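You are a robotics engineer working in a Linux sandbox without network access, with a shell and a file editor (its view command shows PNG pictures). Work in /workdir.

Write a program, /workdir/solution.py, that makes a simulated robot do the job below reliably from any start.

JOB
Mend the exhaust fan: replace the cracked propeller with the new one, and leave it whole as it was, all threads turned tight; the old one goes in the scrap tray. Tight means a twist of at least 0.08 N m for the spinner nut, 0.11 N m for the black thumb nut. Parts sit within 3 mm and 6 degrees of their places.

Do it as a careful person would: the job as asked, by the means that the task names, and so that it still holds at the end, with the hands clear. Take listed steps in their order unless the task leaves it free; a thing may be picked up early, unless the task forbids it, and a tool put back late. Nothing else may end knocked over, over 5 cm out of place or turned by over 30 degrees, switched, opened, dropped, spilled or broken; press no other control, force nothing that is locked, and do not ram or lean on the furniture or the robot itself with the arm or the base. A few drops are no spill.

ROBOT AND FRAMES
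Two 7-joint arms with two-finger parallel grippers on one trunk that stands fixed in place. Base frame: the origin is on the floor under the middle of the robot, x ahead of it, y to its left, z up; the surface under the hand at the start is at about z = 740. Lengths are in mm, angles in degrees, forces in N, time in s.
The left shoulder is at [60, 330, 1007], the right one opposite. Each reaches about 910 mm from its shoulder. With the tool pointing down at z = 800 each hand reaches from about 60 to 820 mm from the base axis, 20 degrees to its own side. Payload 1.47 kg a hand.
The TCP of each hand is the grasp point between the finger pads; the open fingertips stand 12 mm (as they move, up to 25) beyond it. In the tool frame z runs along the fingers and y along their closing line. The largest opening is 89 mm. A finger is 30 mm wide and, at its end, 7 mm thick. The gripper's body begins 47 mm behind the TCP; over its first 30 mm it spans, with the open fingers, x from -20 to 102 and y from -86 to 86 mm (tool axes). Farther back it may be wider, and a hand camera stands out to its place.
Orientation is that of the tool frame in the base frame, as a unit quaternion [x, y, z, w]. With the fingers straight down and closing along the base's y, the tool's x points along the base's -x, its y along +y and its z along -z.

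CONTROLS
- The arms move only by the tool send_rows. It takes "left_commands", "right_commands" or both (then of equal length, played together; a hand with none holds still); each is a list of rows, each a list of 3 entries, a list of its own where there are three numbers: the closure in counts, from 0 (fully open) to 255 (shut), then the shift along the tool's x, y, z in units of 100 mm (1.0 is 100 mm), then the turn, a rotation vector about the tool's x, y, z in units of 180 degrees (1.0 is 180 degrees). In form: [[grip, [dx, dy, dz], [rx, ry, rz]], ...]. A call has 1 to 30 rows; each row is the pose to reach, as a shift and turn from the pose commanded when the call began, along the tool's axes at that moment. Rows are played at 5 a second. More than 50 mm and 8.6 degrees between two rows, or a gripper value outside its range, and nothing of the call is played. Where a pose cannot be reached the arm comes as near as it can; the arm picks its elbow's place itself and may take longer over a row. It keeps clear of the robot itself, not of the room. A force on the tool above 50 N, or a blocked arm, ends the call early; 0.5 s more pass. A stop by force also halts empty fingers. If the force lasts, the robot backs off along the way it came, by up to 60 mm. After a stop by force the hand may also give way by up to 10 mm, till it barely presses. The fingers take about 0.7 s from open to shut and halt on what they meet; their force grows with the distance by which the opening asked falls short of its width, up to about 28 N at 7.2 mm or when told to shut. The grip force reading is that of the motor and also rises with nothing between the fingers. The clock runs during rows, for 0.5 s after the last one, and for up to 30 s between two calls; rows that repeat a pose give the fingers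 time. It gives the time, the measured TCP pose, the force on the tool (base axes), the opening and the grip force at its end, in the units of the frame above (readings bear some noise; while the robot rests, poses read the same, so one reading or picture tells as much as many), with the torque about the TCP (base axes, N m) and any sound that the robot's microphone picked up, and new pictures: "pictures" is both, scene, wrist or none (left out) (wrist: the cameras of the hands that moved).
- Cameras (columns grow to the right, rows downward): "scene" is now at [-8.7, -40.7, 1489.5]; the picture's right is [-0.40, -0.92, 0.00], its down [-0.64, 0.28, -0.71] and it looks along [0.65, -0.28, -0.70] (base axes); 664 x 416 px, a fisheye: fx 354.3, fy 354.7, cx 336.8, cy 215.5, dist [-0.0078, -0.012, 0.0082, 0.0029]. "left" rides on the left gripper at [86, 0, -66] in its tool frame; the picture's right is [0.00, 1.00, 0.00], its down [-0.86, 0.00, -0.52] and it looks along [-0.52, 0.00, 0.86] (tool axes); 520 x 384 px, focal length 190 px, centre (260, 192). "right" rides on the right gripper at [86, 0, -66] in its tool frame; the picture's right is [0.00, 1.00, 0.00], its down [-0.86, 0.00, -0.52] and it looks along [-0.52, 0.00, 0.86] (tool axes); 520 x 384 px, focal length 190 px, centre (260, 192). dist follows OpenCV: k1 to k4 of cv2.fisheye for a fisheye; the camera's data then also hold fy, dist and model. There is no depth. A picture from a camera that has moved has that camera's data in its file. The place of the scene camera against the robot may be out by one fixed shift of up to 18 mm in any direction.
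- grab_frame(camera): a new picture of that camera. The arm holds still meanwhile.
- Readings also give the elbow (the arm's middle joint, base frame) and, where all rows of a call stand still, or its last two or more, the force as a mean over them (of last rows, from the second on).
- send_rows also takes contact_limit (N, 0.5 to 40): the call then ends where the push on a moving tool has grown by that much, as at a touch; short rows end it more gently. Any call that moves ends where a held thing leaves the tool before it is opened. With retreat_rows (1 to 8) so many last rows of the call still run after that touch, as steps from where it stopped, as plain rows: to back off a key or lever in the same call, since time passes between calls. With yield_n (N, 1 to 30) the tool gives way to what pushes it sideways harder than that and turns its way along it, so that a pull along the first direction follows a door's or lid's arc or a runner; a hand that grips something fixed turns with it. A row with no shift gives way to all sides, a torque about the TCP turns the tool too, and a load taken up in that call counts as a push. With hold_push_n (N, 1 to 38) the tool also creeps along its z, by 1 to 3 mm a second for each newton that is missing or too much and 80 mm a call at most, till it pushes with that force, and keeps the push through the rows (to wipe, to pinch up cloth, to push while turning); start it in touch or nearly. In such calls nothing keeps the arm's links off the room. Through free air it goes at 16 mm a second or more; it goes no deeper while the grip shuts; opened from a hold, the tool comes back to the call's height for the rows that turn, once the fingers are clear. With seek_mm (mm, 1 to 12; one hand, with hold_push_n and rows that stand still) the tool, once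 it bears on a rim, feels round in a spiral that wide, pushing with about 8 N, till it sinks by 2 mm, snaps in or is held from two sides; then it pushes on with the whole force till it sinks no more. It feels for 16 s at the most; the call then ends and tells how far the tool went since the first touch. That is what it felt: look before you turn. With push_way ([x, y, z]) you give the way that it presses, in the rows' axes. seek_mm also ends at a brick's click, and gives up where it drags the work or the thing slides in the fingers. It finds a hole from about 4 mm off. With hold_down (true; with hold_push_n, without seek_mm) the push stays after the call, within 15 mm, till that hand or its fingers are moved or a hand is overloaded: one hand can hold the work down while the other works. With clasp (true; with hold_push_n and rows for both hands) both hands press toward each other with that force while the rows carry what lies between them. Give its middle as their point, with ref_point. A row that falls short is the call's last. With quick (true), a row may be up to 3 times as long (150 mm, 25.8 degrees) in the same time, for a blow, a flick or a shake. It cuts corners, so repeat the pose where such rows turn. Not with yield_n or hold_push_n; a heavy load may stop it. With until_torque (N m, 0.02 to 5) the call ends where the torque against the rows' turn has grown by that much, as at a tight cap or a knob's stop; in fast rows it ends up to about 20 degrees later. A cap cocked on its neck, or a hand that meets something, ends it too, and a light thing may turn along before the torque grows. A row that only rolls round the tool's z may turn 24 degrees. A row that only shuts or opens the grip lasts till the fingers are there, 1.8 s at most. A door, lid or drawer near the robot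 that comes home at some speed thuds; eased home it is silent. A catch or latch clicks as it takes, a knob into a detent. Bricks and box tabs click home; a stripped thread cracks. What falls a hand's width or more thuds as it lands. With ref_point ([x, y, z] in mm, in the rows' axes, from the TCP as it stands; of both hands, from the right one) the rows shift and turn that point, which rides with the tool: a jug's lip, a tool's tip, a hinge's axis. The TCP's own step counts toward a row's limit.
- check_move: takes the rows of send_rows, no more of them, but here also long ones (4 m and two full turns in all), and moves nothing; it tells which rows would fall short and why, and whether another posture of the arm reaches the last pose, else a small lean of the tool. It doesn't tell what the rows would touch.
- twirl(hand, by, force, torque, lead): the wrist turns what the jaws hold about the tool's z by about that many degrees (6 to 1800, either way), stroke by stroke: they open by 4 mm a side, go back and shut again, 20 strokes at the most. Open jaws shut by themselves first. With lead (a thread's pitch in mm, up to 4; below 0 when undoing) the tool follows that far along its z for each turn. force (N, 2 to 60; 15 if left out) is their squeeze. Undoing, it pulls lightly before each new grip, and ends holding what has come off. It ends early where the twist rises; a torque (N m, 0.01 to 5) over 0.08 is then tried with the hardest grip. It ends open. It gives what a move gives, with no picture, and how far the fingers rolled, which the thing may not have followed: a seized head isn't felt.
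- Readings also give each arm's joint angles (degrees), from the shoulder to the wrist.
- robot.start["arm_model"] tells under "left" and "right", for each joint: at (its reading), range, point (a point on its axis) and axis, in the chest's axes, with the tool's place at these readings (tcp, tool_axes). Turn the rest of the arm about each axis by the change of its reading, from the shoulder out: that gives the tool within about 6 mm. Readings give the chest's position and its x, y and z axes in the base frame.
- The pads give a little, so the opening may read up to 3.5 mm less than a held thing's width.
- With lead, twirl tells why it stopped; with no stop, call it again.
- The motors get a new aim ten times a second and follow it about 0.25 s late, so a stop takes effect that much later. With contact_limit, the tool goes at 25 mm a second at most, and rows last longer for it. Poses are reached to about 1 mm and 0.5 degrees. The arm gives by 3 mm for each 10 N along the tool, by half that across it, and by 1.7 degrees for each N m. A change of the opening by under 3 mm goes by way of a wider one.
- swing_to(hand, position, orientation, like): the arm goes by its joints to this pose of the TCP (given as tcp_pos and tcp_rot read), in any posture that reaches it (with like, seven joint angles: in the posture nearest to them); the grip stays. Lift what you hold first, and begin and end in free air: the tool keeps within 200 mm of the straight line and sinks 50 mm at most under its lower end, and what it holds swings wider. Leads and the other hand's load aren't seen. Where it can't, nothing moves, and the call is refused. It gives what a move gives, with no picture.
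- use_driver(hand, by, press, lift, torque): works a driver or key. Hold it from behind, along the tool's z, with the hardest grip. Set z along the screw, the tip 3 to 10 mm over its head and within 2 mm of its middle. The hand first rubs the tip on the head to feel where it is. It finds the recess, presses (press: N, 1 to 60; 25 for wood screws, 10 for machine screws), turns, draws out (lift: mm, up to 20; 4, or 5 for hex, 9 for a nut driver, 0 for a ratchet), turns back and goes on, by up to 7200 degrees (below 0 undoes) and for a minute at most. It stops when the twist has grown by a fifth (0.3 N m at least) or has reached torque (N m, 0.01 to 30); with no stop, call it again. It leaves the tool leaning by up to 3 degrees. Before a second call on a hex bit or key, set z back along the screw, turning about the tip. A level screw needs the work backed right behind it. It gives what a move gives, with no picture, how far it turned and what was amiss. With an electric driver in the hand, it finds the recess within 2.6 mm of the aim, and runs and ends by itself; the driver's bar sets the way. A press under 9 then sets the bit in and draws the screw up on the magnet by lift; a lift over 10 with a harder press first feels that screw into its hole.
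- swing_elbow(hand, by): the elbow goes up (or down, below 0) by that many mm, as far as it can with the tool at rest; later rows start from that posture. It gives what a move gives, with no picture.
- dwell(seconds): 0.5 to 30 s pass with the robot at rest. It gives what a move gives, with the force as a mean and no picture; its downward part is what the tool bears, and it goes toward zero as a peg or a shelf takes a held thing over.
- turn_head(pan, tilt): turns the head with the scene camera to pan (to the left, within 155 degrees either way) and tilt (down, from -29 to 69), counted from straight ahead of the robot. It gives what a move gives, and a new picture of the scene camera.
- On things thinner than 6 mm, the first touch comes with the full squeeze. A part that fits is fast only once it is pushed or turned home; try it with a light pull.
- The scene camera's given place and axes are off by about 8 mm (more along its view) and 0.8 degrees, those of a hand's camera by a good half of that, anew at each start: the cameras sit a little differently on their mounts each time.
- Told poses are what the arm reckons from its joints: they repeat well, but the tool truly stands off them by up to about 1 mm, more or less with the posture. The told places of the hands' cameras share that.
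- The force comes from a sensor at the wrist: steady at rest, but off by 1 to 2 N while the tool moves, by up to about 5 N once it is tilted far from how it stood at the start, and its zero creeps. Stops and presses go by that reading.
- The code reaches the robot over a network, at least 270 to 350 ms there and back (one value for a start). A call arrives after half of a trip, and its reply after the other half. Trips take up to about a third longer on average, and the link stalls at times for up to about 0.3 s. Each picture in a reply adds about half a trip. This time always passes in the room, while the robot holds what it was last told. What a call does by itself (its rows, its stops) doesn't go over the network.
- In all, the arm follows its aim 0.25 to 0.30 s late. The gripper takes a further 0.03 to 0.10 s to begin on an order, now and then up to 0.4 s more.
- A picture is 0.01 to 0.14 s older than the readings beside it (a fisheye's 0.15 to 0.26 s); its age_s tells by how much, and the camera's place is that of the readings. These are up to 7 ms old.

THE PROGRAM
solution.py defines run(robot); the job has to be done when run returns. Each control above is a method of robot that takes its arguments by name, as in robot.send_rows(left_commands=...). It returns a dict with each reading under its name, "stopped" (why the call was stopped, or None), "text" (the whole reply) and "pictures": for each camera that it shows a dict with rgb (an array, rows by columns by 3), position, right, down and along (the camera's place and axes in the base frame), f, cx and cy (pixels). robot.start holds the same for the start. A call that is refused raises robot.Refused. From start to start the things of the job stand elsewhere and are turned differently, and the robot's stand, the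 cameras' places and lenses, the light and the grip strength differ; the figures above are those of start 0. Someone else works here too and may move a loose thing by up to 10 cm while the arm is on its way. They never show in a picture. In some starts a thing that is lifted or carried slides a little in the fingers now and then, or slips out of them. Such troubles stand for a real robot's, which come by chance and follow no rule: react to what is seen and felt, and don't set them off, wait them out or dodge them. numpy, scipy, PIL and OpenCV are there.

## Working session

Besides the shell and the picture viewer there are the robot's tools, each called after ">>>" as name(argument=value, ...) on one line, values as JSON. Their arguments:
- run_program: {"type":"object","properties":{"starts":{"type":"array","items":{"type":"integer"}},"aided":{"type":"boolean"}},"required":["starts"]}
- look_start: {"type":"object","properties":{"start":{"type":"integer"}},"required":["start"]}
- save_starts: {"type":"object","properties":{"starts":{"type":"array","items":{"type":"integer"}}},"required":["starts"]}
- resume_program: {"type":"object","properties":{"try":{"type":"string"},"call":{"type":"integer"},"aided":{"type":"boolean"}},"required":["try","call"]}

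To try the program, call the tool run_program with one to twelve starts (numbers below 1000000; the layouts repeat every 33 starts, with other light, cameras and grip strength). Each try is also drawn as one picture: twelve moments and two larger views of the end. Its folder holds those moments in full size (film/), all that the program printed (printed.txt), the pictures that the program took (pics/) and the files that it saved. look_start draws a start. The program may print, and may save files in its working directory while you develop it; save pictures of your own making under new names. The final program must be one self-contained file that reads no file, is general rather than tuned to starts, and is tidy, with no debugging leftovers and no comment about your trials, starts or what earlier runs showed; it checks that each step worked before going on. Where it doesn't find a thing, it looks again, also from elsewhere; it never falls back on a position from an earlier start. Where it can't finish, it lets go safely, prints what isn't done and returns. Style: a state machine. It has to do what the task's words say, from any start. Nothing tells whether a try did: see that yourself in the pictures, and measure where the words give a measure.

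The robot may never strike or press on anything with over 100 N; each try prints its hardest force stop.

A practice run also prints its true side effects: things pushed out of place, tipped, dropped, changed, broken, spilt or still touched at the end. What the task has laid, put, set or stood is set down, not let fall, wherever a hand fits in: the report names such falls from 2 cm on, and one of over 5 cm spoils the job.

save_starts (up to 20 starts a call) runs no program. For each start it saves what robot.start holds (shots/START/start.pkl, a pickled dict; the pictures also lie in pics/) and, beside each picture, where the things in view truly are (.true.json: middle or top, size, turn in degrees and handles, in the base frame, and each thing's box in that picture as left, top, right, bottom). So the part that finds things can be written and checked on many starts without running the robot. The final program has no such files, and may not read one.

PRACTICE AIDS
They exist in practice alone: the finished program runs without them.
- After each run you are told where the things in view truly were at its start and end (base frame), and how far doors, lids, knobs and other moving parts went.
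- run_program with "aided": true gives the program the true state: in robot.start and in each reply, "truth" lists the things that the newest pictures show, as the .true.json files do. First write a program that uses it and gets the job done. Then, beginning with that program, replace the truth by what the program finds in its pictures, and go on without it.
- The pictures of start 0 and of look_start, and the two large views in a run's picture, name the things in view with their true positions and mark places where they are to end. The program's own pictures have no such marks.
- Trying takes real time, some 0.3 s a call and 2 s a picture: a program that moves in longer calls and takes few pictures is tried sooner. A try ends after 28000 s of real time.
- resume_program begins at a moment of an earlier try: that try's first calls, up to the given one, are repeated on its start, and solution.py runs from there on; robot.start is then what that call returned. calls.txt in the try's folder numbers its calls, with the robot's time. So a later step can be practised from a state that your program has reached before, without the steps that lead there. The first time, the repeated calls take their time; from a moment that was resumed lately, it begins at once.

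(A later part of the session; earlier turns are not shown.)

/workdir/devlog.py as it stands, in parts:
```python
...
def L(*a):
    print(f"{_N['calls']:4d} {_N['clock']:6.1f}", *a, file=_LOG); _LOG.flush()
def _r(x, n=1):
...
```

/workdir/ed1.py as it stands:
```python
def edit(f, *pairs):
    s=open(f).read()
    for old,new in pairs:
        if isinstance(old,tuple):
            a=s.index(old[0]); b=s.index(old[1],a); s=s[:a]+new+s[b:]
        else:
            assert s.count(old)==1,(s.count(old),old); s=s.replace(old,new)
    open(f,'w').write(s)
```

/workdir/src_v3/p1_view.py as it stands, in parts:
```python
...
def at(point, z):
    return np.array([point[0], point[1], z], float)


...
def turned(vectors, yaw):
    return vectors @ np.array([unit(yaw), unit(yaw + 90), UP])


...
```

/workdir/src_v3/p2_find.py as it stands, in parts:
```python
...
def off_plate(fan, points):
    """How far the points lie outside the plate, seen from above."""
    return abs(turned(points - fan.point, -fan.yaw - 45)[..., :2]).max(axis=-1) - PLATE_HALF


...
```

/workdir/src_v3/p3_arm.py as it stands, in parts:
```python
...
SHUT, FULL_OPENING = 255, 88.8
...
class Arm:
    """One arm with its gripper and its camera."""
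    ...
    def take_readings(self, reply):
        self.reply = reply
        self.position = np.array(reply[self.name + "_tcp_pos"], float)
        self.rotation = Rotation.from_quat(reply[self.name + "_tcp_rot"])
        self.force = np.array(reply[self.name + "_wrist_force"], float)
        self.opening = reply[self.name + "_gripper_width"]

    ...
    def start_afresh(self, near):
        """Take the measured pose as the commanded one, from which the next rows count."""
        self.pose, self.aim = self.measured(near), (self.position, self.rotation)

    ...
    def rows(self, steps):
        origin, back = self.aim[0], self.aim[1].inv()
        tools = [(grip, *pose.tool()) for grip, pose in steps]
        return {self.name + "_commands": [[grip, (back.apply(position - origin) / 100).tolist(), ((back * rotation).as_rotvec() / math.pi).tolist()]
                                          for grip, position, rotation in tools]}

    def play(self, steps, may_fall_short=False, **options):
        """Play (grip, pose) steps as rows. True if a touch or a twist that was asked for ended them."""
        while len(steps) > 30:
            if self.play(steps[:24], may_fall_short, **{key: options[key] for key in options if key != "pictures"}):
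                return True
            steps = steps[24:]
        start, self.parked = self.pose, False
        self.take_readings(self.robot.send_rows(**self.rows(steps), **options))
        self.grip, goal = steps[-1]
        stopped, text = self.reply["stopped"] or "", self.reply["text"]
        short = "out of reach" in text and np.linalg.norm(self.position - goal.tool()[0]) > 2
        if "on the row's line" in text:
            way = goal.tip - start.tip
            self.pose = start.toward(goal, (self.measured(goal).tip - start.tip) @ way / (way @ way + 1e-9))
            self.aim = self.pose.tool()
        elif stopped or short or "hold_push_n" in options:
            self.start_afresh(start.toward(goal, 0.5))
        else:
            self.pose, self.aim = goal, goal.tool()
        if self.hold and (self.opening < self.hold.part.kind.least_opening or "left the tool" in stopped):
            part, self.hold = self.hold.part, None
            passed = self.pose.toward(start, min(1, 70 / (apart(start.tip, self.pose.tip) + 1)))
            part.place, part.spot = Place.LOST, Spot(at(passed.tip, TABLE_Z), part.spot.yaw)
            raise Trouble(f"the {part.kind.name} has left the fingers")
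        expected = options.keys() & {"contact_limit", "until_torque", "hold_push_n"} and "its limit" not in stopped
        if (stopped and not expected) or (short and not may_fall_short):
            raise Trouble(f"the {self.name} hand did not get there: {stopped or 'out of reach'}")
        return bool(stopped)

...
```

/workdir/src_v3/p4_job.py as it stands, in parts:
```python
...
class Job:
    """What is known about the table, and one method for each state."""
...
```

```bash
cd /workdir && python3 - <<'E'
from ed1 import edit
edit('src/p3_arm.py',
("""        start, self.parked = self.pose, False
        self.take_readings(self.robot.send_rows(**self.rows(steps), **options))
        self.grip, goal = steps[-1]
        stopped, text = self.reply["stopped"] or "", self.reply["text"]
""",
"""        start, was_empty, self.parked = self.pose, self.opening < 3, False
        self.take_readings(self.robot.send_rows(**self.rows(steps), **options))
        self.grip, goal = steps[-1]
        stopped, text = self.reply["stopped"] or "", self.reply["text"]
        if was_empty and "left the tool" in stopped:    # a drop that the opening has already told of
            self.start_afresh(start)
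            return self.play(steps, may_fall_short, **options)
"""))
E
cat > ex11.py <<'E'

# ===== experiment: parts are dropped at random moments while they are carried (practice only)
import random
_DROP = {'rnd': None, 'left': 5, 'done': Counter()}
_play2 = Arm.play
def _dropping_play(s, steps, may_fall_short=False, **o):
    rnd, job = _DROP['rnd'], _DROP.get('job')
    if s.hold and job and _DROP['left'] and len(steps) <= 30 and not _DROP['done'][id(s.hold.part), job.task] and 'hold_push_n' not in o:
        kind = s.hold.part.kind
        for i, (g, p) in enumerate(steps[:22]):
            prev = steps[i - 1][1] if i else s.pose
            moving = np.linalg.norm(p.tip - prev.tip)
            foot = p.tip[2] - s.hold.hang
            near = off_plate(job.fan, p.tip) < kind.span + 40
            free = foot > kind.entry + 3 if off_plate(job.fan, p.tip) < 0 else foot > 750
            if free and g == SHUT and p.tip[2] > prev.tip[2] - 6 and rnd.random() < moving * (PNEAR if near else PFAR):
                tail = [st[1] for st in steps[i:i + 3]]; tail += tail[-1:] * (3 - len(tail))
                steps = steps[:i] + [(kind.open_grip, q) for q in tail] + [(SHUT, tail[-1])] * 4
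                _DROP['left'] -= 1; _DROP['done'][id(s.hold.part), job.task] += 1
                L('DROPPED', kind.name, _r(turned(p.tip - at(job.fan.point, 0), -job.fan.yaw - 45)), p.lean)
                o = {}
                break
    return _play2(s, steps, may_fall_short, **o)
PNEAR, PFAR = 0.004, 0.0006
Arm.play = _dropping_play
_init = Job.__init__
def _init2(s, robot):
    _init(s, robot); _DROP['job'] = s
    _DROP['rnd'] = random.Random(int(abs(robot.start['left_tcp_pos'][0] * 1000 + robot.start['right_tcp_pos'][1] * 77)) + 1)
    _DROP['left'] = 6
Job.__init__ = _init2
E
python3 build.py devlog.py ex11.py && python3 -c "import solution" && rm -f log.txt
```

```text
(no output)
```

>>> run_program(starts=[1,2,4,5,6,7,8,9,12,17,18,20], aided=true)

```text
start 1: the program ran to its end; ended at 719 s after 241 calls; force stops 0; side effects: none; picture: runs/020_start1/film.png
truly, at the start (base frame, mm): new propeller middle [427.0, -68.0, 753.0], turned -156.0 degrees; small wire guard middle [650.0, 90.0, 817.0], turned -90.0 degrees; spinner nut middle [650.0, 90.0, 801.0], turned -90.0 degrees; black thumb nut middle [564.0, 176.0, 810.0], turned -90.0 degrees; black thumb nut middle [736.0, 4.0, 810.0], turned -90.0 degrees; cracked propeller middle [650.0, 90.0, 780.0], turned -90.0 degrees; scrap top [757.0, -139.0, 744.0], turned -89.0 degrees; exhaust fan middle [650.0, 90.0, 776.0], turned -90.0 degrees; scrap tray middle [757.0, -139.0, 752.0], turned -89.0 degrees
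truly, at the end (base frame, mm): new propeller middle [427.0, -68.0, 753.0], turned -156.0 degrees; small wire guard middle [378.0, 196.0, 755.0], turned -90.0 degrees; spinner nut middle [458.0, 367.0, 748.0], turned -170.0 degrees; black thumb nut middle [285.0, 14.0, 746.0], turned -25.0 degrees; black thumb nut middle [403.0, 405.0, 746.0], turned 8.0 degrees; cracked propeller middle [677.0, 77.0, 811.0], turned -120.0 degrees; scrap top [757.0, -139.0, 744.0], turned -89.0 degrees; red cross screwdriver middle [500.0, -534.0, 811.0], turned -90.0 degrees; tool block middle [500.0, -535.0, 763.0], turned -90.0 degrees; pinion spindle middle [500.0, -630.0, 779.0], turned -90.0 degrees; parts block middle [500.0, -665.0, 750.0], turned -90.0 degrees; large spur gear middle [500.0, -690.0, 774.0], turned -90.0 degrees; shaft rest middle [690.0, -590.0, 750.0], turned -90.0 degrees; yellow t-shirt middle [736.0, 500.0, 742.0], its own corners (two of the hem, then the upper outer ends) [[493.0, 650.0, 742.0], [517.0, 318.0, 742.0], [868.0, 257.0, 743.0], [833.0, 760.0, 743.0]], the middle of its top edge [939.0, 515.0, 742.0], 100% lying open
Setback, trying to undo the thumb nuts: the thumb nut has left the fingers
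Setback, trying to lift the guard off: the guard has left the fingers
Setback, trying to undo the spinner nut: the spinner nut has left the fingers
Setback, trying to put things in order after a setback: the spinner nut could not be lifted
Setback, trying to put the cracked propeller in the scrap tray: the cracked propeller has left the fingers
Setback, trying to put things in order after a setback: there is no room on the table for the cracked propeller
Setback, trying to put things in order after a setback: there is no room on the table for the cracked propeller
Setback, trying to put things in order after a setback: there is no room on the table for the cracked propeller
Setback, trying to put things in order after a setback: there is no room on the table for the cracked propeller
Setback, trying to put things in order after a setback: there is no room on the table for the cracked propeller
Setback, trying to put things in order after a setback: there is no room on the table for the cracked propeller
Setback, trying to put things in order after a setback: there is no room on the table for the cracked propeller
Setback, trying to put things in order after a setback: there is no room on the table for the cracked propeller
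Setback, trying to put things in order after a setback: there is no room on the table for the cracked propeller
Setback, trying to put things in order after a setback: there is no room on the table for the cracked propeller
Not done: put the cracked propeller in the scrap tray; fit the new propeller; tighten the spinner nut; put the guard back; tighten the thumb nuts; check the mended fan
calls 241 clock 718.5

start 2: the program ran to its end; ended at 317 s after 104 calls; force stops 0; side effects: none; picture: runs/020_start2/film.png
truly, at the start (base frame, mm): new propeller middle [433.0, -251.0, 753.0], turned -135.0 degrees; small wire guard middle [600.0, 40.0, 817.0], turned -90.0 degrees; spinner nut middle [600.0, 40.0, 801.0], turned -90.0 degrees; black thumb nut middle [514.0, 126.0, 810.0], turned -90.0 degrees; black thumb nut middle [686.0, -46.0, 810.0], turned -90.0 degrees; cracked propeller middle [600.0, 40.0, 780.0], turned -90.0 degrees; scrap top [674.0, -192.0, 744.0], turned 84.0 degrees; exhaust fan middle [600.0, 40.0, 776.0], turned -90.0 degrees; scrap tray middle [674.0, -192.0, 752.0], turned 84.0 degrees; red cross screwdriver middle [450.0, -584.0, 811.0], turned -90.0 degrees
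truly, at the end (base frame, mm): new propeller middle [433.0, -251.0, 753.0], turned -135.0 degrees; small wire guard middle [600.0, 40.0, 817.0], turned -90.0 degrees; black thumb nut middle [366.0, -104.0, 746.0], turned -16.0 degrees; cracked propeller middle [600.0, 40.0, 780.0], turned -90.0 degrees; scrap top [674.0, -192.0, 744.0], turned 84.0 degrees; red cross screwdriver middle [450.0, -584.0, 811.0], turned -90.0 degrees; tool block middle [450.0, -585.0, 763.0], turned -90.0 degrees; pinion spindle middle [450.0, -680.0, 779.0], turned -90.0 degrees; worm gear middle [540.0, -640.0, 745.0], turned -92.0 degrees; yellow t-shirt middle [686.0, 451.0, 742.0], its own corners (two of the hem, then the upper outer ends) [[443.0, 601.0, 742.0], [467.0, 268.0, 742.0], [818.0, 207.0, 743.0], [783.0, 711.0, 743.0]], the middle of its top edge [888.0, 465.0, 742.0], 100% lying open; parts block middle [450.0, -715.0, 750.0], turned -90.0 degrees; large spur gear middle [450.0, -740.0, 774.0], turned -90.0 degrees; scrap tray middle [674.0, -192.0, 752.0], turned 84.0 degrees
Setback, trying to undo the thumb nuts: the thumb nut has left the fingers
Setback, trying to put things in order after a setback: there is no room on the table for the thumb nut
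Setback, trying to put things in order after a setback: there is no room on the table for the thumb nut
Setback, trying to put things in order after a setback: there is no room on the table for the thumb nut
Setback, trying to put things in order after a setback: there is no room on the table for the thumb nut
Setback, trying to put things in order after a setback: there is no room on the table for the thumb nut
Setback, trying to put things in order after a setback: there is no room on the table for the thumb nut
Setback, trying to put things in order after a setback: there is no room on the table for the thumb nut
Setback, trying to put things in order after a setback: there is no room on the table for the thumb nut
Setback, trying to put things in order after a setback: there is no room on the table for the thumb nut
Setback, trying to put things in order after a setback: there is no room on the table for the thumb nut
Not done: undo the thumb nuts; lift the guard off; undo the spinner nut; put the cracked propeller in the scrap tray; fit the new propeller; tighten the spinner nut; put the guard back; tighten the thumb nuts; check the mended fan
calls 104 clock 316.4

start 4: the program ran to its end; ended at 1430 s after 466 calls; force stops 0; side effects: none; picture: runs/020_start4/film.png
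truly, at the start (base frame, mm): new propeller middle [418.0, -132.0, 753.0], turned -97.0 degrees; small wire guard middle [650.0, 90.0, 817.0], turned -90.0 degrees; spinner nut middle [650.0, 90.0, 801.0], turned -90.0 degrees; black thumb nut middle [564.0, 176.0, 810.0], turned -90.0 degrees; black thumb nut middle [736.0, 4.0, 810.0], turned -90.0 degrees; cracked propeller middle [650.0, 90.0, 780.0], turned -90.0 degrees; scrap top [755.0, -188.0, 744.0], turned -85.0 degrees; exhaust fan middle [650.0, 90.0, 776.0], turned -90.0 degrees; scrap tray middle [755.0, -188.0, 752.0], turned -85.0 degrees; red cross screwdriver middle [500.0, -533.0, 811.0], turned -90.0 degrees
truly, at the end (base frame, mm): new propeller middle [645.0, 92.0, 780.0], turned -90.0 degrees; small wire guard middle [646.0, 92.0, 817.0], turned -90.0 degrees; black thumb nut middle [560.0, 179.0, 810.0], turned -118.0 degrees; black thumb nut middle [730.0, 5.0, 810.0], turned -53.0 degrees; cracked propeller middle [755.0, -188.0, 757.0], turned -115.0 degrees; scrap top [755.0, -188.0, 744.0], turned -85.0 degrees; red cross screwdriver middle [500.0, -533.0, 811.0], turned -90.0 degrees; tool block middle [500.0, -535.0, 763.0], turned -90.0 degrees; pinion spindle middle [500.0, -630.0, 779.0], turned -90.0 degrees; worm gear middle [590.0, -590.0, 745.0], turned -92.0 degrees; parts block middle [500.0, -665.0, 750.0], turned -90.0 degrees; large spur gear middle [500.0, -690.0, 774.0], turned -90.0 degrees; worm shaft middle [690.0, -590.0, 759.0], turned -90.0 degrees; shaft rest middle [690.0, -590.0, 750.0], turned -90.0 degrees; yellow t-shirt middle [736.0, 501.0, 742.0], its own corners (two of the hem, then the upper outer ends) [[493.0, 651.0, 742.0], [517.0, 318.0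, 742.0], [868.0, 257.0, 743.0], [833.0, 761.0, 743.0]], the middle of its top edge [938.0, 515.0, 742.0], 100% lying open
Setback, trying to undo the thumb nuts: the thumb nut has left the fingers
Setback, trying to put things in order after a setback: the thumb nut could not be lifted
Setback, trying to undo the thumb nuts: the thumb nut has left the fingers
Setback, trying to put things in order after a setback: the thumb nut could not be lifted
Setback, trying to lift the guard off: the guard has left the fingers
Setback, trying to undo the spinner nut: the spinner nut has left the fingers
Setback, trying to fit the new propeller: the new propeller has left the fingers
Setback, trying to tighten the spinner nut: the spinner nut has left the fingers
The fan is mended.
calls 466 clock 1429.4

start 5: the program ran to its end; ended at 1473 s after 493 calls; force stops 0; side effects: none; picture: runs/020_start5/film.png
truly, at the start (base frame, mm): new propeller middle [486.0, -168.0, 753.0], turned 120.0 degrees; small wire guard middle [650.0, 90.0, 817.0], turned -90.0 degrees; spinner nut middle [650.0, 90.0, 801.0], turned -90.0 degrees; black thumb nut middle [564.0, 176.0, 810.0], turned -90.0 degrees; black thumb nut middle [736.0, 4.0, 810.0], turned -90.0 degrees; cracked propeller middle [650.0, 90.0, 780.0], turned -90.0 degrees; scrap top [742.0, -210.0, 744.0], turned -93.0 degrees; exhaust fan middle [650.0, 90.0, 776.0], turned -90.0 degrees; red cross screwdriver middle [500.0, -533.0, 811.0], turned -90.0 degrees; scrap tray middle [742.0, -210.0, 752.0], turned -93.0 degrees; tool block middle [500.0, -535.0, 763.0], turned -90.0 degrees
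truly, at the end (base frame, mm): new propeller middle [646.0, 87.0, 780.0], turned 177.0 degrees; small wire guard middle [646.0, 87.0, 817.0], turned -92.0 degrees; black thumb nut middle [563.0, 176.0, 810.0], turned 93.0 degrees; black thumb nut middle [728.0, -2.0, 810.0], turned -155.0 degrees; cracked propeller middle [742.0, -209.0, 757.0], turned -165.0 degrees; scrap top [742.0, -210.0, 744.0], turned -93.0 degrees; red cross screwdriver middle [500.0, -533.0, 811.0], turned -90.0 degrees; tool block middle [500.0, -535.0, 763.0], turned -90.0 degrees; pinion spindle middle [500.0, -630.0, 779.0], turned -90.0 degrees; worm gear middle [590.0, -590.0, 745.0], turned -92.0 degrees; parts block middle [500.0, -665.0, 750.0], turned -90.0 degrees; large spur gear middle [500.0, -690.0, 774.0], turned -90.0 degrees; worm shaft middle [690.0, -590.0, 759.0], turned -90.0 degrees; shaft rest middle [690.0, -590.0, 750.0], turned -90.0 degrees; yellow t-shirt middle [736.0, 501.0, 742.0], its own corners (two of the hem, then the upper outer ends) [[493.0, 651.0, 742.0], [517.0, 318.0, 742.0], [868.0, 257.0, 743.0], [833.0, 761.0, 743.0]], the middle of its top edge [938.0, 515.0, 742.0], 100% lying open
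Setback, trying to undo the thumb nuts: the thumb nut has left the fingers
Setback, trying to put things in order after a setback: the thumb nut could not be lifted
Setback, trying to lift the guard off: the guard has left the fingers
Setback, trying to put the cracked propeller in the scrap tray: the cracked propeller has left the fingers
Setback, trying to fit the new propeller: the new propeller has left the fingers
Setback, trying to put things in order after a setback: the new propeller could not be lifted
Setback, trying to tighten the spinner nut: the spinner nut has left the fingers
Setback, trying to put the guard back: the guard has left the fingers
The fan is mended.
calls 493 clock 1473.2

start 6: the program ran to its end; ended at 623 s after 220 calls; force stops 0; side effects: none; picture: runs/020_start6/film.png
truly, at the start (base frame, mm): new propeller middle [362.0, -107.0, 753.0], turned -76.0 degrees; small wire guard middle [600.0, 140.0, 817.0], turned -90.0 degrees; spinner nut middle [600.0, 140.0, 801.0], turned -90.0 degrees; black thumb nut middle [514.0, 226.0, 810.0], turned -90.0 degrees; black thumb nut middle [686.0, 54.0, 810.0], turned -90.0 degrees; cracked propeller middle [600.0, 140.0, 780.0], turned -90.0 degrees; scrap top [730.0, -131.0, 744.0], turned -90.0 degrees; exhaust fan middle [600.0, 140.0, 776.0], turned -90.0 degrees
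truly, at the end (base frame, mm): new propeller middle [362.0, -107.0, 753.0], turned -76.0 degrees; small wire guard middle [333.0, 146.0, 755.0], turned -102.0 degrees; spinner nut middle [344.0, 505.0, 748.0], turned 111.0 degrees; black thumb nut middle [390.0, 370.0, 746.0], turned 176.0 degrees; black thumb nut middle [414.0, 435.0, 746.0], turned 52.0 degrees; cracked propeller middle [610.0, 128.0, 815.0], turned -104.0 degrees; scrap top [730.0, -131.0, 744.0], turned -90.0 degrees; red cross screwdriver middle [450.0, -484.0, 811.0], turned -90.0 degrees; tool block middle [450.0, -485.0, 763.0], turned -90.0 degrees; pinion spindle middle [450.0, -580.0, 779.0], turned -90.0 degrees; worm gear middle [540.0, -540.0, 745.0], turned -92.0 degrees; parts block middle [450.0, -615.0, 750.0], turned -90.0 degrees; large spur gear middle [450.0, -640.0, 774.0], turned -90.0 degrees; worm shaft middle [640.0, -540.0, 759.0], turned -90.0 degrees; shaft rest middle [640.0, -540.0, 750.0], turned -90.0 degrees; exhaust fan middle [599.0, 140.0, 776.0], turned -90.0 degrees
Setback, trying to undo the thumb nuts: the thumb nut has left the fingers
Setback, trying to put things in order after a setback: the thumb nut could not be lifted
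Setback, trying to lift the guard off: the guard has left the fingers
Setback, trying to undo the spinner nut: the spinner nut has left the fingers
Setback, trying to put the cracked propeller in the scrap tray: the cracked propeller has left the fingers
Setback, trying to put things in order after a setback: there is no room on the table for the cracked propeller
Setback, trying to put things in order after a setback: there is no room on the table for the cracked propeller
Setback, trying to put things in order after a setback: there is no room on the table for the cracked propeller
Setback, trying to put things in order after a setback: there is no room on the table for the cracked propeller
Setback, trying to put things in order after a setback: there is no room on the table for the cracked propeller
Setback, trying to put things in order after a setback: there is no room on the table for the cracked propeller
Setback, trying to put things in order after a setback: there is no room on the table for the cracked propeller
Setback, trying to put things in order after a setback: there is no room on the table for the cracked propeller
Setback, trying to put things in order after a setback: there is no room on the table for the cracked propeller
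Setback, trying to put things in order after a setback: there is no room on the table for the cracked propeller
Not done: put the cracked propeller in the scrap tray; fit the new propeller; tighten the spinner nut; put the guard back; tighten the thumb nuts; check the mended fan
calls 220 clock 623.3

start 7: the program ran to its end; ended at 623 s after 210 calls; force stops 0; side effects: none; picture: runs/020_start7/film.png
truly, at the start (base frame, mm): new propeller middle [426.0, -34.0, 753.0], turned -83.0 degrees; small wire guard middle [650.0, 90.0, 817.0], turned -90.0 degrees; spinner nut middle [650.0, 90.0, 801.0], turned -90.0 degrees; black thumb nut middle [564.0, 176.0, 810.0], turned -90.0 degrees; cracked propeller middle [650.0, 90.0, 780.0], turned -90.0 degrees; scrap top [728.0, -170.0, 744.0], turned -77.0 degrees; exhaust fan middle [650.0, 90.0, 776.0], turned -90.0 degrees; red cross screwdriver middle [500.0, -533.0, 811.0], turned -90.0 degrees; scrap tray middle [728.0, -170.0, 752.0], turned -77.0 degrees
truly, at the end (base frame, mm): new propeller middle [426.0, -34.0, 753.0], turned -83.0 degrees; small wire guard middle [375.0, 285.0, 755.0], turned -90.0 degrees; spinner nut middle [299.0, 79.0, 748.0], turned 108.0 degrees; black thumb nut middle [423.0, 107.0, 746.0], turned 42.0 degrees; black thumb nut middle [284.0, -41.0, 746.0], turned -173.0 degrees; cracked propeller middle [649.0, 89.0, 780.0], turned -92.0 degrees; scrap top [728.0, -170.0, 744.0], turned -77.0 degrees; red cross screwdriver middle [500.0, -533.0, 811.0], turned -90.0 degrees; tool block middle [500.0, -535.0, 763.0], turned -90.0 degrees; pinion spindle middle [500.0, -630.0, 779.0], turned -90.0 degrees; parts block middle [500.0, -665.0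, 750.0], turned -90.0 degrees; large spur gear middle [500.0, -690.0, 774.0], turned -90.0 degrees; yellow t-shirt middle [736.0, 501.0, 742.0], its own corners (two of the hem, then the upper outer ends) [[493.0, 651.0, 742.0], [517.0, 318.0, 742.0], [868.0, 257.0, 743.0], [833.0, 761.0, 743.0]], the middle of its top edge [938.0, 515.0, 742.0], 100% lying open
Setback, trying to undo the thumb nuts: the thumb nut has left the fingers
Setback, trying to lift the guard off: the guard has left the fingers
Setback, trying to undo the spinner nut: the spinner nut has left the fingers
Setback, trying to put the cracked propeller in the scrap tray: the cracked propeller has left the fingers
Setback, trying to put things in order after a setback: there is no room on the table for the cracked propeller
Setback, trying to put things in order after a setback: there is no room on the table for the cracked propeller
Setback, trying to put things in order after a setback: there is no room on the table for the cracked propeller
Setback, trying to put things in order after a setback: there is no room on the table for the cracked propeller
Setback, trying to put things in order after a setback: there is no room on the table for the cracked propeller
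Setback, trying to put things in order after a setback: there is no room on the table for the cracked propeller
Setback, trying to put things in order after a setback: there is no room on the table for the cracked propeller
Setback, trying to put things in order after a setback: there is no room on the table for the cracked propeller
Setback, trying to put things in order after a setback: there is no room on the table for the cracked propeller
Setback, trying to put things in order after a setback: there is no room on the table for the cracked propeller
Not done: put the cracked propeller in the scrap tray; fit the new propeller; tighten the spinner nut; put the guard back; tighten the thumb nuts; check the mended fan
calls 210 clock 623.3

start 8: the program ran to its end; ended at 1412 s after 463 calls; force stops 0; side effects: none; picture: runs/020_start8/film.png
truly, at the start (base frame, mm): new propeller middle [401.0, -193.0, 753.0], turned 24.0 degrees; small wire guard middle [600.0, 40.0, 817.0], turned -90.0 degrees; spinner nut middle [600.0, 40.0, 801.0], turned -90.0 degrees; black thumb nut middle [514.0, 126.0, 810.0], turned -90.0 degrees; black thumb nut middle [686.0, -46.0, 810.0], turned -90.0 degrees; cracked propeller middle [600.0, 40.0, 780.0], turned -90.0 degrees; scrap top [696.0, -231.0, 744.0], turned -84.0 degrees; exhaust fan middle [600.0, 40.0, 776.0], turned -90.0 degrees; scrap tray middle [696.0, -231.0, 752.0], turned -84.0 degrees
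truly, at the end (base frame, mm): new propeller middle [600.0, 41.0, 780.0], turned -2.0 degrees; small wire guard middle [600.0, 41.0, 817.0], turned -90.0 degrees; black thumb nut middle [515.0, 128.0, 810.0], turned -61.0 degrees; black thumb nut middle [685.0, -46.0, 810.0], turned 95.0 degrees; cracked propeller middle [696.0, -231.0, 757.0], turned 155.0 degrees; scrap top [696.0, -231.0, 744.0], turned -84.0 degrees; red cross screwdriver middle [450.0, -584.0, 811.0], turned -90.0 degrees; tool block middle [450.0, -585.0, 763.0], turned -90.0 degrees; pinion spindle middle [450.0, -680.0, 779.0], turned -90.0 degrees; worm gear middle [540.0, -640.0, 745.0], turned -92.0 degrees; yellow t-shirt middle [686.0, 451.0, 742.0], its own corners (two of the hem, then the upper outer ends) [[443.0, 601.0, 742.0], [467.0, 268.0, 742.0], [818.0, 207.0, 743.0], [783.0, 711.0, 743.0]], the middle of its top edge [888.0, 465.0, 742.0], 100% lying open; parts block middle [450.0, -715.0, 750.0], turned -90.0 degrees; large spur gear middle [450.0, -740.0, 774.0], turned -90.0 degrees; worm shaft middle [640.0, -640.0, 759.0], turned -90.0 degrees; shaft rest middle [640.0, -640.0, 750.0], turned -90.0 degrees; scrap tray middle [696.0, -231.0, 752.0], turned -84.0 degrees
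Setback, trying to undo the thumb nuts: the thumb nut has left the fingers
Setback, trying to put the cracked propeller in the scrap tray: the cracked propeller has left the fingers
Setback, trying to fit the new propeller: the new propeller has left the fingers
Setback, trying to tighten the spinner nut: the spinner nut has left the fingers
Setback, trying to put the guard back: the guard has left the fingers
Setback, trying to tighten the thumb nuts: the thumb nut has left the fingers
The fan is mended.
calls 463 clock 1411.7

start 9: the program ran to its end; ended at 582 s after 194 calls; force stops 0; side effects: none; picture: runs/020_start9/film.png
truly, at the start (base frame, mm): new propeller middle [526.0, -297.0, 753.0], turned 174.0 degrees; small wire guard middle [650.0, -10.0, 817.0], turned -90.0 degrees; black thumb nut middle [564.0, 76.0, 810.0], turned -90.0 degrees; black thumb nut middle [736.0, -96.0, 810.0], turned -90.0 degrees; cracked propeller middle [650.0, -10.0, 780.0], turned -90.0 degrees; scrap top [772.0, -250.0, 744.0], turned -90.0 degrees; exhaust fan middle [650.0, -10.0, 776.0], turned -90.0 degrees
truly, at the end (base frame, mm): new propeller middle [526.0, -297.0, 753.0], turned 174.0 degrees; small wire guard middle [394.0, -69.0, 755.0], turned -90.0 degrees; spinner nut middle [384.0, -265.0, 748.0], turned -8.0 degrees; black thumb nut middle [366.0, 150.0, 746.0], turned 8.0 degrees; black thumb nut middle [289.0, 106.0, 746.0], turned 7.0 degrees; cracked propeller middle [649.0, -10.0, 780.0], turned -89.0 degrees; scrap top [772.0, -250.0, 744.0], turned -90.0 degrees; red cross screwdriver middle [500.0, -633.0, 811.0], turned -90.0 degrees; tool block middle [500.0, -635.0, 763.0], turned -90.0 degrees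; yellow t-shirt middle [736.0, 401.0, 742.0], its own corners (two of the hem, then the upper outer ends) [[493.0, 551.0, 742.0], [517.0, 218.0, 742.0], [868.0, 157.0, 743.0], [833.0, 661.0, 743.0]], the middle of its top edge [938.0, 415.0, 742.0], 100% lying open
Setback, trying to lift the guard off: the guard has left the fingers
Setback, trying to put the cracked propeller in the scrap tray: the cracked propeller has left the fingers
Setback, trying to put things in order after a setback: there is no room on the table for the cracked propeller
Setback, trying to put things in order after a setback: there is no room on the table for the cracked propeller
Setback, trying to put things in order after a setback: there is no room on the table for the cracked propeller
Setback, trying to put things in order after a setback: there is no room on the table for the cracked propeller
Setback, trying to put things in order after a setback: there is no room on the table for the cracked propeller
Setback, trying to put things in order after a setback: there is no room on the table for the cracked propeller
Setback, trying to put things in order after a setback: there is no room on the table for the cracked propeller
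Setback, trying to put things in order after a setback: there is no room on the table for the cracked propeller
Setback, trying to put things in order after a setback: there is no room on the table for the cracked propeller
Setback, trying to put things in order after a setback: there is no room on the table for the cracked propeller
Not done: put the cracked propeller in the scrap tray; fit the new propeller; tighten the spinner nut; put the guard back; tighten the thumb nuts; check the mended fan
calls 194 clock 582.0

start 12: the program ran to its end; ended at 615 s after 208 calls; force stops 0; side effects: none; picture: runs/020_start12/film.png
truly, at the start (base frame, mm): new propeller middle [511.0, -315.0, 753.0], turned 64.0 degrees; small wire guard middle [650.0, -10.0, 817.0], turned -90.0 degrees; spinner nut middle [650.0, -10.0, 801.0], turned -90.0 degrees; black thumb nut middle [564.0, 76.0, 810.0], turned -90.0 degrees; cracked propeller middle [650.0, -10.0, 780.0], turned -90.0 degrees; scrap top [752.0, -259.0, 744.0], turned -86.0 degrees; exhaust fan middle [650.0, -10.0, 776.0], turned -90.0 degrees; scrap tray middle [752.0, -259.0, 752.0], turned -86.0 degrees; red cross screwdriver middle [500.0, -633.0, 811.0], turned -90.0 degrees; tool block middle [500.0, -635.0, 763.0], turned -90.0 degrees
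truly, at the end (base frame, mm): new propeller middle [511.0, -315.0, 753.0], turned 64.0 degrees; small wire guard middle [395.0, -81.0, 755.0], turned -90.0 degrees; spinner nut middle [385.0, -271.0, 748.0], turned -9.0 degrees; black thumb nut middle [366.0, 135.0, 746.0], turned 7.0 degrees; black thumb nut middle [285.0, 95.0, 746.0], turned -63.0 degrees; cracked propeller middle [669.0, -40.0, 797.0], turned -117.0 degrees; scrap top [752.0, -259.0, 744.0], turned -86.0 degrees; red cross screwdriver middle [500.0, -633.0, 811.0], turned -90.0 degrees; tool block middle [500.0, -635.0, 763.0], turned -90.0 degrees; yellow t-shirt middle [736.0, 401.0, 742.0], its own corners (two of the hem, then the upper outer ends) [[493.0, 551.0, 742.0], [517.0, 218.0, 742.0], [868.0, 157.0, 743.0], [833.0, 661.0, 743.0]], the middle of its top edge [938.0, 415.0, 742.0], 100% lying open
Setback, trying to undo the thumb nuts: the thumb nut has left the fingers
Setback, trying to lift the guard off: the guard has left the fingers
Setback, trying to put the cracked propeller in the scrap tray: the cracked propeller has left the fingers
Setback, trying to put things in order after a setback: there is no room on the table for the cracked propeller
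Setback, trying to put things in order after a setback: there is no room on the table for the cracked propeller
Setback, trying to put things in order after a setback: there is no room on the table for the cracked propeller
Setback, trying to put things in order after a setback: there is no room on the table for the cracked propeller
Setback, trying to put things in order after a setback: there is no room on the table for the cracked propeller
Setback, trying to put things in order after a setback: there is no room on the table for the cracked propeller
Setback, trying to put things in order after a setback: there is no room on the table for the cracked propeller
Setback, trying to put things in order after a setback: there is no room on the table for the cracked propeller
Setback, trying to put things in order after a setback: there is no room on the table for the cracked propeller
Setback, trying to put things in order after a setback: there is no room on the table for the cracked propeller
Not done: put the cracked propeller in the scrap tray; fit the new propeller; tighten the spinner nut; put the guard back; tighten the thumb nuts; check the mended fan
calls 208 clock 615.2

start 17: the program ran to its end; ended at 1155 s after 391 calls; force stops 0; side effects: none; picture: runs/020_start17/film.png
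truly, at the start (base frame, mm): new propeller middle [478.0, -302.0, 753.0], turned -157.0 degrees; small wire guard middle [600.0, -60.0, 817.0], turned -90.0 degrees; spinner nut middle [600.0, -60.0, 801.0], turned -90.0 degrees; black thumb nut middle [514.0, 26.0, 810.0], turned -90.0 degrees; black thumb nut middle [686.0, -146.0, 810.0], turned -90.0 degrees; cracked propeller middle [600.0, -60.0, 780.0], turned -90.0 degrees; scrap top [712.0, -305.0, 744.0], turned -85.0 degrees; exhaust fan middle [600.0, -60.0, 776.0], turned -90.0 degrees
truly, at the end (base frame, mm): new propeller middle [598.0, -60.0, 780.0], turned -88.0 degrees; small wire guard middle [598.0, -60.0, 817.0], turned -90.0 degrees; black thumb nut middle [512.0, 26.0, 810.0], turned 101.0 degrees; cracked propeller middle [713.0, -304.0, 757.0], turned -115.0 degrees; scrap top [712.0, -305.0, 744.0], turned -85.0 degrees; red cross screwdriver middle [450.0, -684.0, 811.0], turned -90.0 degrees; tool block middle [450.0, -685.0, 763.0], turned -90.0 degrees; yellow t-shirt middle [686.0, 351.0, 742.0], its own corners (two of the hem, then the upper outer ends) [[443.0, 501.0, 742.0], [467.0, 168.0, 742.0], [818.0, 107.0, 743.0], [783.0, 611.0, 743.0]], the middle of its top edge [888.0, 365.0, 742.0], 100% lying open; scrap tray middle [712.0, -305.0, 752.0], turned -85.0 degrees
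Setback, trying to undo the thumb nuts: the thumb nut has left the fingers
Setback, trying to lift the guard off: the guard has left the fingers
Setback, trying to put things in order after a setback: there is no room on the table for the guard
Setback, trying to put things in order after a setback: there is no room on the table for the guard
Setback, trying to put things in order after a setback: there is no room on the table for the guard
Setback, trying to undo the spinner nut: the spinner nut has left the fingers
Setback, trying to fit the new propeller: the new propeller has left the fingers
Setback, trying to tighten the spinner nut: the spinner nut has left the fingers
Setback, trying to tighten the thumb nuts: the thumb nut has left the fingers
The fan is mended.
calls 391 clock 1155.3

start 18: the program ran to its end; ended at 592 s after 192 calls; force stops 0; side effects: none; picture: runs/020_start18/film.png
truly, at the start (base frame, mm): new propeller middle [448.0, -258.0, 753.0], turned -82.0 degrees; small wire guard middle [600.0, -10.0, 817.0], turned -90.0 degrees; spinner nut middle [600.0, -10.0, 801.0], turned -90.0 degrees; black thumb nut middle [514.0, 76.0, 810.0], turned -90.0 degrees; black thumb nut middle [686.0, -96.0, 810.0], turned -90.0 degrees; cracked propeller middle [600.0, -10.0, 780.0], turned -90.0 degrees; scrap top [713.0, -300.0, 744.0], turned -93.0 degrees; exhaust fan middle [600.0, -10.0, 776.0], turned -90.0 degrees
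truly, at the end (base frame, mm): new propeller middle [448.0, -258.0, 753.0], turned -82.0 degrees; small wire guard middle [338.0, -22.0, 755.0], turned -96.0 degrees; spinner nut middle [421.0, -425.0, 748.0], turned -35.0 degrees; black thumb nut middle [364.0, 190.0, 746.0], turned 16.0 degrees; black thumb nut middle [249.0, 169.0, 746.0], turned 175.0 degrees; cracked propeller middle [660.0, -166.0, 767.0], turned -61.0 degrees; scrap top [713.0, -300.0, 744.0], turned -93.0 degrees; red cross screwdriver middle [450.0, -634.0, 811.0], turned -90.0 degrees; tool block middle [450.0, -635.0, 763.0], turned -90.0 degrees; yellow t-shirt middle [686.0, 401.0, 742.0], its own corners (two of the hem, then the upper outer ends) [[443.0, 551.0, 742.0], [467.0, 218.0, 742.0], [818.0, 157.0, 743.0], [783.0, 661.0, 743.0]], the middle of its top edge [888.0, 415.0, 742.0], 100% lying open; worm gear middle [540.0, -690.0, 745.0], turned -92.0 degrees; scrap tray middle [713.0, -300.0, 752.0], turned -93.0 degrees; parts block middle [450.0, -765.0, 750.0], turned -90.0 degrees
Setback, trying to undo the thumb nuts: the thumb nut has left the fingers
Setback, trying to lift the guard off: the guard has left the fingers
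Setback, trying to put the cracked propeller in the scrap tray: the cracked propeller has left the fingers
Setback, trying to put things in order after a setback: there is no room on the table for the cracked propeller
Setback, trying to put things in order after a setback: there is no room on the table for the cracked propeller
Setback, trying to put things in order after a setback: there is no room on the table for the cracked propeller
Setback, trying to put things in order after a setback: there is no room on the table for the cracked propeller
Setback, trying to put things in order after a setback: there is no room on the table for the cracked propeller
Setback, trying to put things in order after a setback: there is no room on the table for the cracked propeller
Setback, trying to put things in order after a setback: there is no room on the table for the cracked propeller
Setback, trying to put things in order after a setback: there is no room on the table for the cracked propeller
Setback, trying to put things in order after a setback: there is no room on the table for the cracked propeller
Setback, trying to put things in order after a setback: there is no room on the table for the cracked propeller
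Not done: put the cracked propeller in the scrap tray; fit the new propeller; tighten the spinner nut; put the guard back; tighten the thumb nuts; check the mended fan
calls 192 clock 592.2

start 20: the program ran to its end; ended at 515 s after 173 calls; force stops 0; side effects: none; picture: runs/020_start20/film.png
truly, at the start (base frame, mm): new propeller middle [459.0, -123.0, 753.0], turned -14.0 degrees; small wire guard middle [600.0, 140.0, 817.0], turned -90.0 degrees; spinner nut middle [600.0, 140.0, 801.0], turned -90.0 degrees; black thumb nut middle [514.0, 226.0, 810.0], turned -90.0 degrees; black thumb nut middle [686.0, 54.0, 810.0], turned -90.0 degrees; cracked propeller middle [600.0, 140.0, 780.0], turned -90.0 degrees; scrap top [722.0, -100.0, 744.0], turned -90.0 degrees; exhaust fan middle [600.0, 140.0, 776.0], turned -90.0 degrees; scrap tray middle [722.0, -100.0, 752.0], turned -90.0 degrees; yellow t-shirt middle [686.0, 551.0, 742.0], its own corners (two of the hem, then the upper outer ends) [[443.0, 701.0, 742.0], [467.0, 368.0, 742.0], [818.0, 307.0, 743.0], [783.0, 811.0, 743.0]], the middle of its top edge [888.0, 565.0, 742.0], 100% lying open; red cross screwdriver middle [450.0, -484.0, 811.0], turned -90.0 degrees
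truly, at the end (base frame, mm): new propeller middle [459.0, -123.0, 753.0], turned -14.0 degrees; small wire guard middle [338.0, 148.0, 755.0], turned -95.0 degrees; spinner nut middle [547.0, 167.0, 748.0], turned -48.0 degrees; black thumb nut middle [390.0, 385.0, 746.0], turned 33.0 degrees; black thumb nut middle [274.0, -43.0, 746.0], turned -24.0 degrees; cracked propeller middle [624.0, 127.0, 796.0], turned -72.0 degrees; scrap top [722.0, -100.0, 744.0], turned -90.0 degrees; red cross screwdriver middle [450.0, -484.0, 811.0], turned -90.0 degrees; tool block middle [450.0, -485.0, 763.0], turned -90.0 degrees; pinion spindle middle [450.0, -580.0, 779.0], turned -90.0 degrees; worm gear middle [540.0, -540.0, 745.0], turned -92.0 degrees; parts block middle [450.0, -615.0, 750.0], turned -90.0 degrees; large spur gear middle [450.0, -640.0, 774.0], turned -90.0 degrees; worm shaft middle [640.0, -540.0, 759.0], turned -90.0 degrees; shaft rest middle [640.0, -540.0, 750.0], turned -90.0 degrees; exhaust fan middle [598.0, 142.0, 776.0], turned -90.0 degrees
Setback, trying to lift the guard off: the guard has left the fingers
Setback, trying to undo the spinner nut: the spinner nut has left the fingers
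Setback, trying to put things in order after a setback: the cracked propeller has left the fingers
Setback, trying to put things in order after a setback: there is no room on the table for the cracked propeller
Setback, trying to put things in order after a setback: there is no room on the table for the cracked propeller
Setback, trying to put things in order after a setback: there is no room on the table for the cracked propeller
Setback, trying to put things in order after a setback: there is no room on the table for the cracked propeller
Setback, trying to put things in order after a setback: there is no room on the table for the cracked propeller
Setback, trying to put things in order after a setback: there is no room on the table for the cracked propeller
Setback, trying to put things in order after a setback: there is no room on the table for the cracked propeller
Setback, trying to put things in order after a setback: there is no room on the table for the cracked propeller
Setback, trying to put things in order after a setback: there is no room on the table for the cracked propeller
Not done: undo the spinner nut; put the cracked propeller in the scrap tray; fit the new propeller; tighten the spinner nut; put the guard back; tighten the thumb nuts; check the mended fan
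calls 173 clock 515.0
```

```bash
cd /workdir && ls runs | tail -13 | tr '\n' ' ' && for s in 1 2 6 7 9 12 17 18 20; do echo "== $s"; grep "DROPPED\|TROUBLE\| -> (left\| -> (right" runs/020_start$s/log.txt | grep -v "no room" | cut -c1-130; grep -m1 "no room" runs/020_start$s/log.txt | cut -c1-60; done; ls runs/020_start9/pics | grep scene.png | tr '\n' ' '
```

```text
019_start32 020_start1 020_start12 020_start17 020_start18 020_start2 020_start20 020_start4 020_start5 020_start6 020_start7 020_start8 020_start9 == 1
  84  288.0 DROPPED thumb nut [129.3 19.8 850.1] 22.0
  85  293.3 TROUBLE set_down Trouble('the thumb nut has left the fingers')
  91  310.7    -> (left,<[492.1 87.7 742.0] 120.7 0>,[0.0 0.0 1.0],0.00)
 113  373.0 DROPPED guard [22.5 -8.7 866.0] 0.0
 114  376.7 TROUBLE set_down Trouble('the guard has left the fingers')
 118  383.5    -> (left,<[648.6 90.2 823.7] 157.8 0>,[0.0 0.0 1.0],0.00)
 161  515.8 DROPPED spinner nut [0.0 0.0 848.0] 0.0
 162  519.3 TROUBLE set_down Trouble('the spinner nut has left the fingers')
 167  531.8    -> (left,<[647.9 90.6 804.0] 157.8 0>,[0.0 0.0 1.0],0.00)
 173  548.6 TROUBLE fetch Trouble('the spinner nut could not be lifted')
 178  563.1    -> (left,<[646.5 90.8 805.0] 127.8 0>,[0.0 0.0 1.0],0.00)
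 203  640.8 DROPPED cracked propeller [-33.1 68.7 865.5] 12.0
 204  644.7 TROUBLE scrap Trouble('the cracked propeller has left the fingers')
 210  659.2    -> (left,<[674.2 67.7 800.8] 102.0 22>,[0.0 0.0 1.0],-6.00)
 216  675.8 TROUBLE fetch Trouble('there is no room on the t
== 2
  67  236.1 DROPPED thumb nut [-60.9 88.4 846.5] 0.0
  68  239.9 TROUBLE set_down Trouble('the thumb nut has left the fingers')
  73  255.6    -> (right,<[658.5 -45.2 812.5] 131.0 32>,[0.0 0.0 1.0],32.00)
  79  271.6 TROUBLE fetch Trouble('there is no room on the t
== 6
  32  109.8 DROPPED thumb nut [86.0 -86.0 846.5] 0.0
  33  113.2 TROUBLE set_down Trouble('the thumb nut has left the fingers')
  38  123.7    -> (left,<[514.2 225.8 809.5] 167.1 0>,[0.0 0.0 1.0],0.00)
  44  139.4 TROUBLE fetch Trouble('the thumb nut could not be lifted')
  48  148.3    -> (left,<[513.0 225.6 810.2] 137.0 0>,[0.0 0.0 1.0],0.00)
 100  304.4 DROPPED guard [120.5 -2.1 866.0] 0.0
 101  308.8 TROUBLE set_down Trouble('the guard has left the fingers')
 109  331.0    -> (left,<[432.0 131.7 796.3] 165.0 22>,[0.0 0.0 1.0],-3.23)
 152  460.8 DROPPED spinner nut [85.4 -121.4 848.0] 0.0
 153  465.2 TROUBLE set_down Trouble('the spinner nut has left the fingers')
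 157  472.5    -> (left,<[525.5 242.4 804.1] 214.3 0>,[0.0 0.0 1.0],0.00)
 182  549.6 DROPPED cracked propeller [-21.6 45.2 865.5] 12.0
 183  553.4 TROUBLE scrap Trouble('the cracked propeller has left the fingers')
 189  566.8    -> (left,<[610.6 127.4 798.5] 129.0 22>,[0.0 0.0 1.0],0.68)
 195  582.5 TROUBLE fetch Trouble('there is no room on the t
== 7
  33  113.8 TROUBLE set_down Trouble('the thumb nut has left the fingers')
  94  310.1 DROPPED guard [42.2 -30.1 866.0] 0.0
  95  313.9 TROUBLE set_down Trouble('the guard has left the fingers')
  99  320.9    -> (left,<[629.6 100.7 828.9] 158.1 0>,[0.0 0.0 1.0],0.00)
 140  445.2 DROPPED spinner nut [0.0 0.0 810.8] 0.0
 141  448.1 TROUBLE unscrew Trouble('the spinner nut has left the fingers')
 146  460.4    -> (left,<[649.4 88.8 803.9] 157.8 0>,[0.0 0.0 1.0],0.00)
 171  541.7 DROPPED cracked propeller [0.0 0.0 865.5] 12.0
 172  544.9 TROUBLE scrap Trouble('the cracked propeller has left the fingers')
 178  559.4    -> (left,<[649.3 88.9 785.0] 157.8 0>,[0.0 0.0 1.0],0.00)
 184  575.8 TROUBLE fetch Trouble('there is no room on the t
== 9
  99  331.4 DROPPED guard [46.4 10.9 866.0] 0.0
 100  335.2 TROUBLE set_down Trouble('the guard has left the fingers')
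 104  342.1    -> (right,<[623.8 -15.6 823.9] 209.1 0>,[0.0 0.0 1.0],0.00)
 157  507.8 DROPPED cracked propeller [0.0 0.0 865.5] 12.0
 158  511.1 TROUBLE scrap Trouble('the cracked propeller has left the fingers')
 162  518.3    -> (right,<[648.8 -9.7 785.0] 208.5 0>,[0.0 0.0 1.0],0.00)
 168  534.3 TROUBLE fetch Trouble('there is no room on the t
== 12
  87  295.3 DROPPED thumb nut [56.3 26.8 850.1] 22.0
  88  300.7 TROUBLE set_down Trouble('the thumb nut has left the fingers')
  92  310.7    -> (right,<[615.1 -46.7 822.4] 207.0 0>,[0.0 0.0 1.0],0.00)
 114  371.0 DROPPED guard [69.6 19.0 866.0] 0.0
 115  375.0 TROUBLE set_down Trouble('the guard has left the fingers')
 119  381.9    -> (right,<[603.8 -22.2 822.8] 209.5 0>,[0.0 0.0 1.0],0.00)
 172  545.3 DROPPED cracked propeller [-37.4 90.0 865.5] 12.0
 173  549.3 TROUBLE scrap Trouble('the cracked propeller has left the fingers')
 177  556.8    -> (right,<[669.2 -41.3 802.5] 282.0 -12>,[0.0 0.0 1.0],18.00)
 183  573.5 TROUBLE fetch Trouble('there is no room on the t
== 17
  67  226.1 DROPPED thumb nut [-22.9 44.4 846.5] 0.0
  68  230.1 TROUBLE set_down Trouble('the thumb nut has left the fingers')
  75  250.5    -> (right,<[636.3 -112.2 821.6] 200.7 0>,[0.0 0.0 1.0],0.00)
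  97  307.3 DROPPED guard [192.7 14.9 866.0] 0.0
  98  312.3 TROUBLE set_down Trouble('the guard has left the fingers')
 102  318.9    -> (right,<[410.8 -79.3 790.8] 195.0 22>,[0.0 0.0 1.0],0.68)
 147  447.7 DROPPED spinner nut [131.5 -69.6 848.0] 0.0
 148  452.5 TROUBLE set_down Trouble('the spinner nut has left the fingers')
 154  468.3    -> (right,<[425.0 -1.6 742.0] 222.0 0>,[0.0 0.0 1.0],0.00)
 194  584.1 DROPPED new propeller [107.7 172.9 863.0] 0.0
 195  588.5 TROUBLE offer Trouble('the new propeller has left the fingers')
 199  595.7    -> (right,<[483.0 -243.9 758.0] 191.5 0>,[0.0 0.0 1.0],0.00)
 235  690.3 DROPPED spinner nut [202.8 -107.3 788.0] 0.0
 236  693.5 TROUBLE offer Trouble('the spinner nut has left the fingers')
 301  883.9 DROPPED thumb nut [214.1 -185.6 786.5] 0.0
 302  887.3 TROUBLE offer Trouble('the thumb nut has left the fingers')
 108  335.1 TROUBLE fetch Trouble('there is no room on the t
== 18
  65  233.9 DROPPED thumb nut [-86.0 86.0 818.5] 0.0
  66  237.2 TROUBLE unscrew Trouble('the thumb nut has left the fingers')
  72  254.7    -> (right,<[686.6 -98.6 812.5] 200.3 0>,[0.0 0.0 1.0],0.00)
  94  317.4 DROPPED guard [120.5 4.2 866.0] 0.0
  95  321.9 TROUBLE set_down Trouble('the guard has left the fingers')
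 103  345.1    -> (right,<[434.2 -25.1 795.4] 195.0 22>,[0.0 0.0 1.0],-3.23)
 156  515.6 DROPPED cracked propeller [-64.9 169.0 863.0] 0.0
 157  520.3 TROUBLE scrap Trouble('the cracked propeller has left the fingers')
 161  528.1    -> (right,<[660.2 -174.4 772.8] 240.0 -22>,[0.0 0.0 1.0],0.00)
 167  547.4 TROUBLE fetch Trouble('there is no room on the t
== 20
  72  238.4 DROPPED guard [178.5 -14.0 866.0] 0.0
  73  243.3 TROUBLE set_down Trouble('the guard has left the fingers')
  77  250.0    -> (left,<[407.8 144.0 789.5] 165.0 22>,[0.0 0.0 1.0],0.68)
 120  381.4 DROPPED spinner nut [28.8 -40.0 848.0] 0.0
 121  385.0 TROUBLE set_down Trouble('the spinner nut has left the fingers')
 136  439.2 DROPPED cracked propeller [-11.3 21.9 865.5] 12.0
 137  442.7 TROUBLE scrap Trouble('the cracked propeller has left the fingers')
 144  459.6    -> (left,<[632.0 122.3 793.2] 156.0 -12>,[0.0 0.0 1.0],26.00)
 150  476.1 TROUBLE fetch Trouble('there is no room on the t
000_scene.png 004_scene.png 047_scene.png 120_scene.png 131_scene.png 143_scene.png 185_scene.png 208_scene.png 210_scene.png 212_scene.png 214_scene.png 216_scene.png 218_scene.png 220_scene.png 222_scene.png 224_scene.png 226_scene.png 228_scene.png 
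```

```bash
cd /workdir && python3 - <<'E'
import cv2,glob,numpy as np
ims=[]
for s in (9,1,2,20):
    fs=sorted(glob.glob(f'runs/020_start{s}/pics/*_scene.png'))
    ims.append(np.hstack([cv2.imread(fs[1]),cv2.imread(fs[-3])]))
cv2.imwrite('v/a.png',cv2.resize(np.vstack(ims),None,fx=0.85,fy=0.85,interpolation=cv2.INTER_AREA))
E
```

```text
(no output)
```

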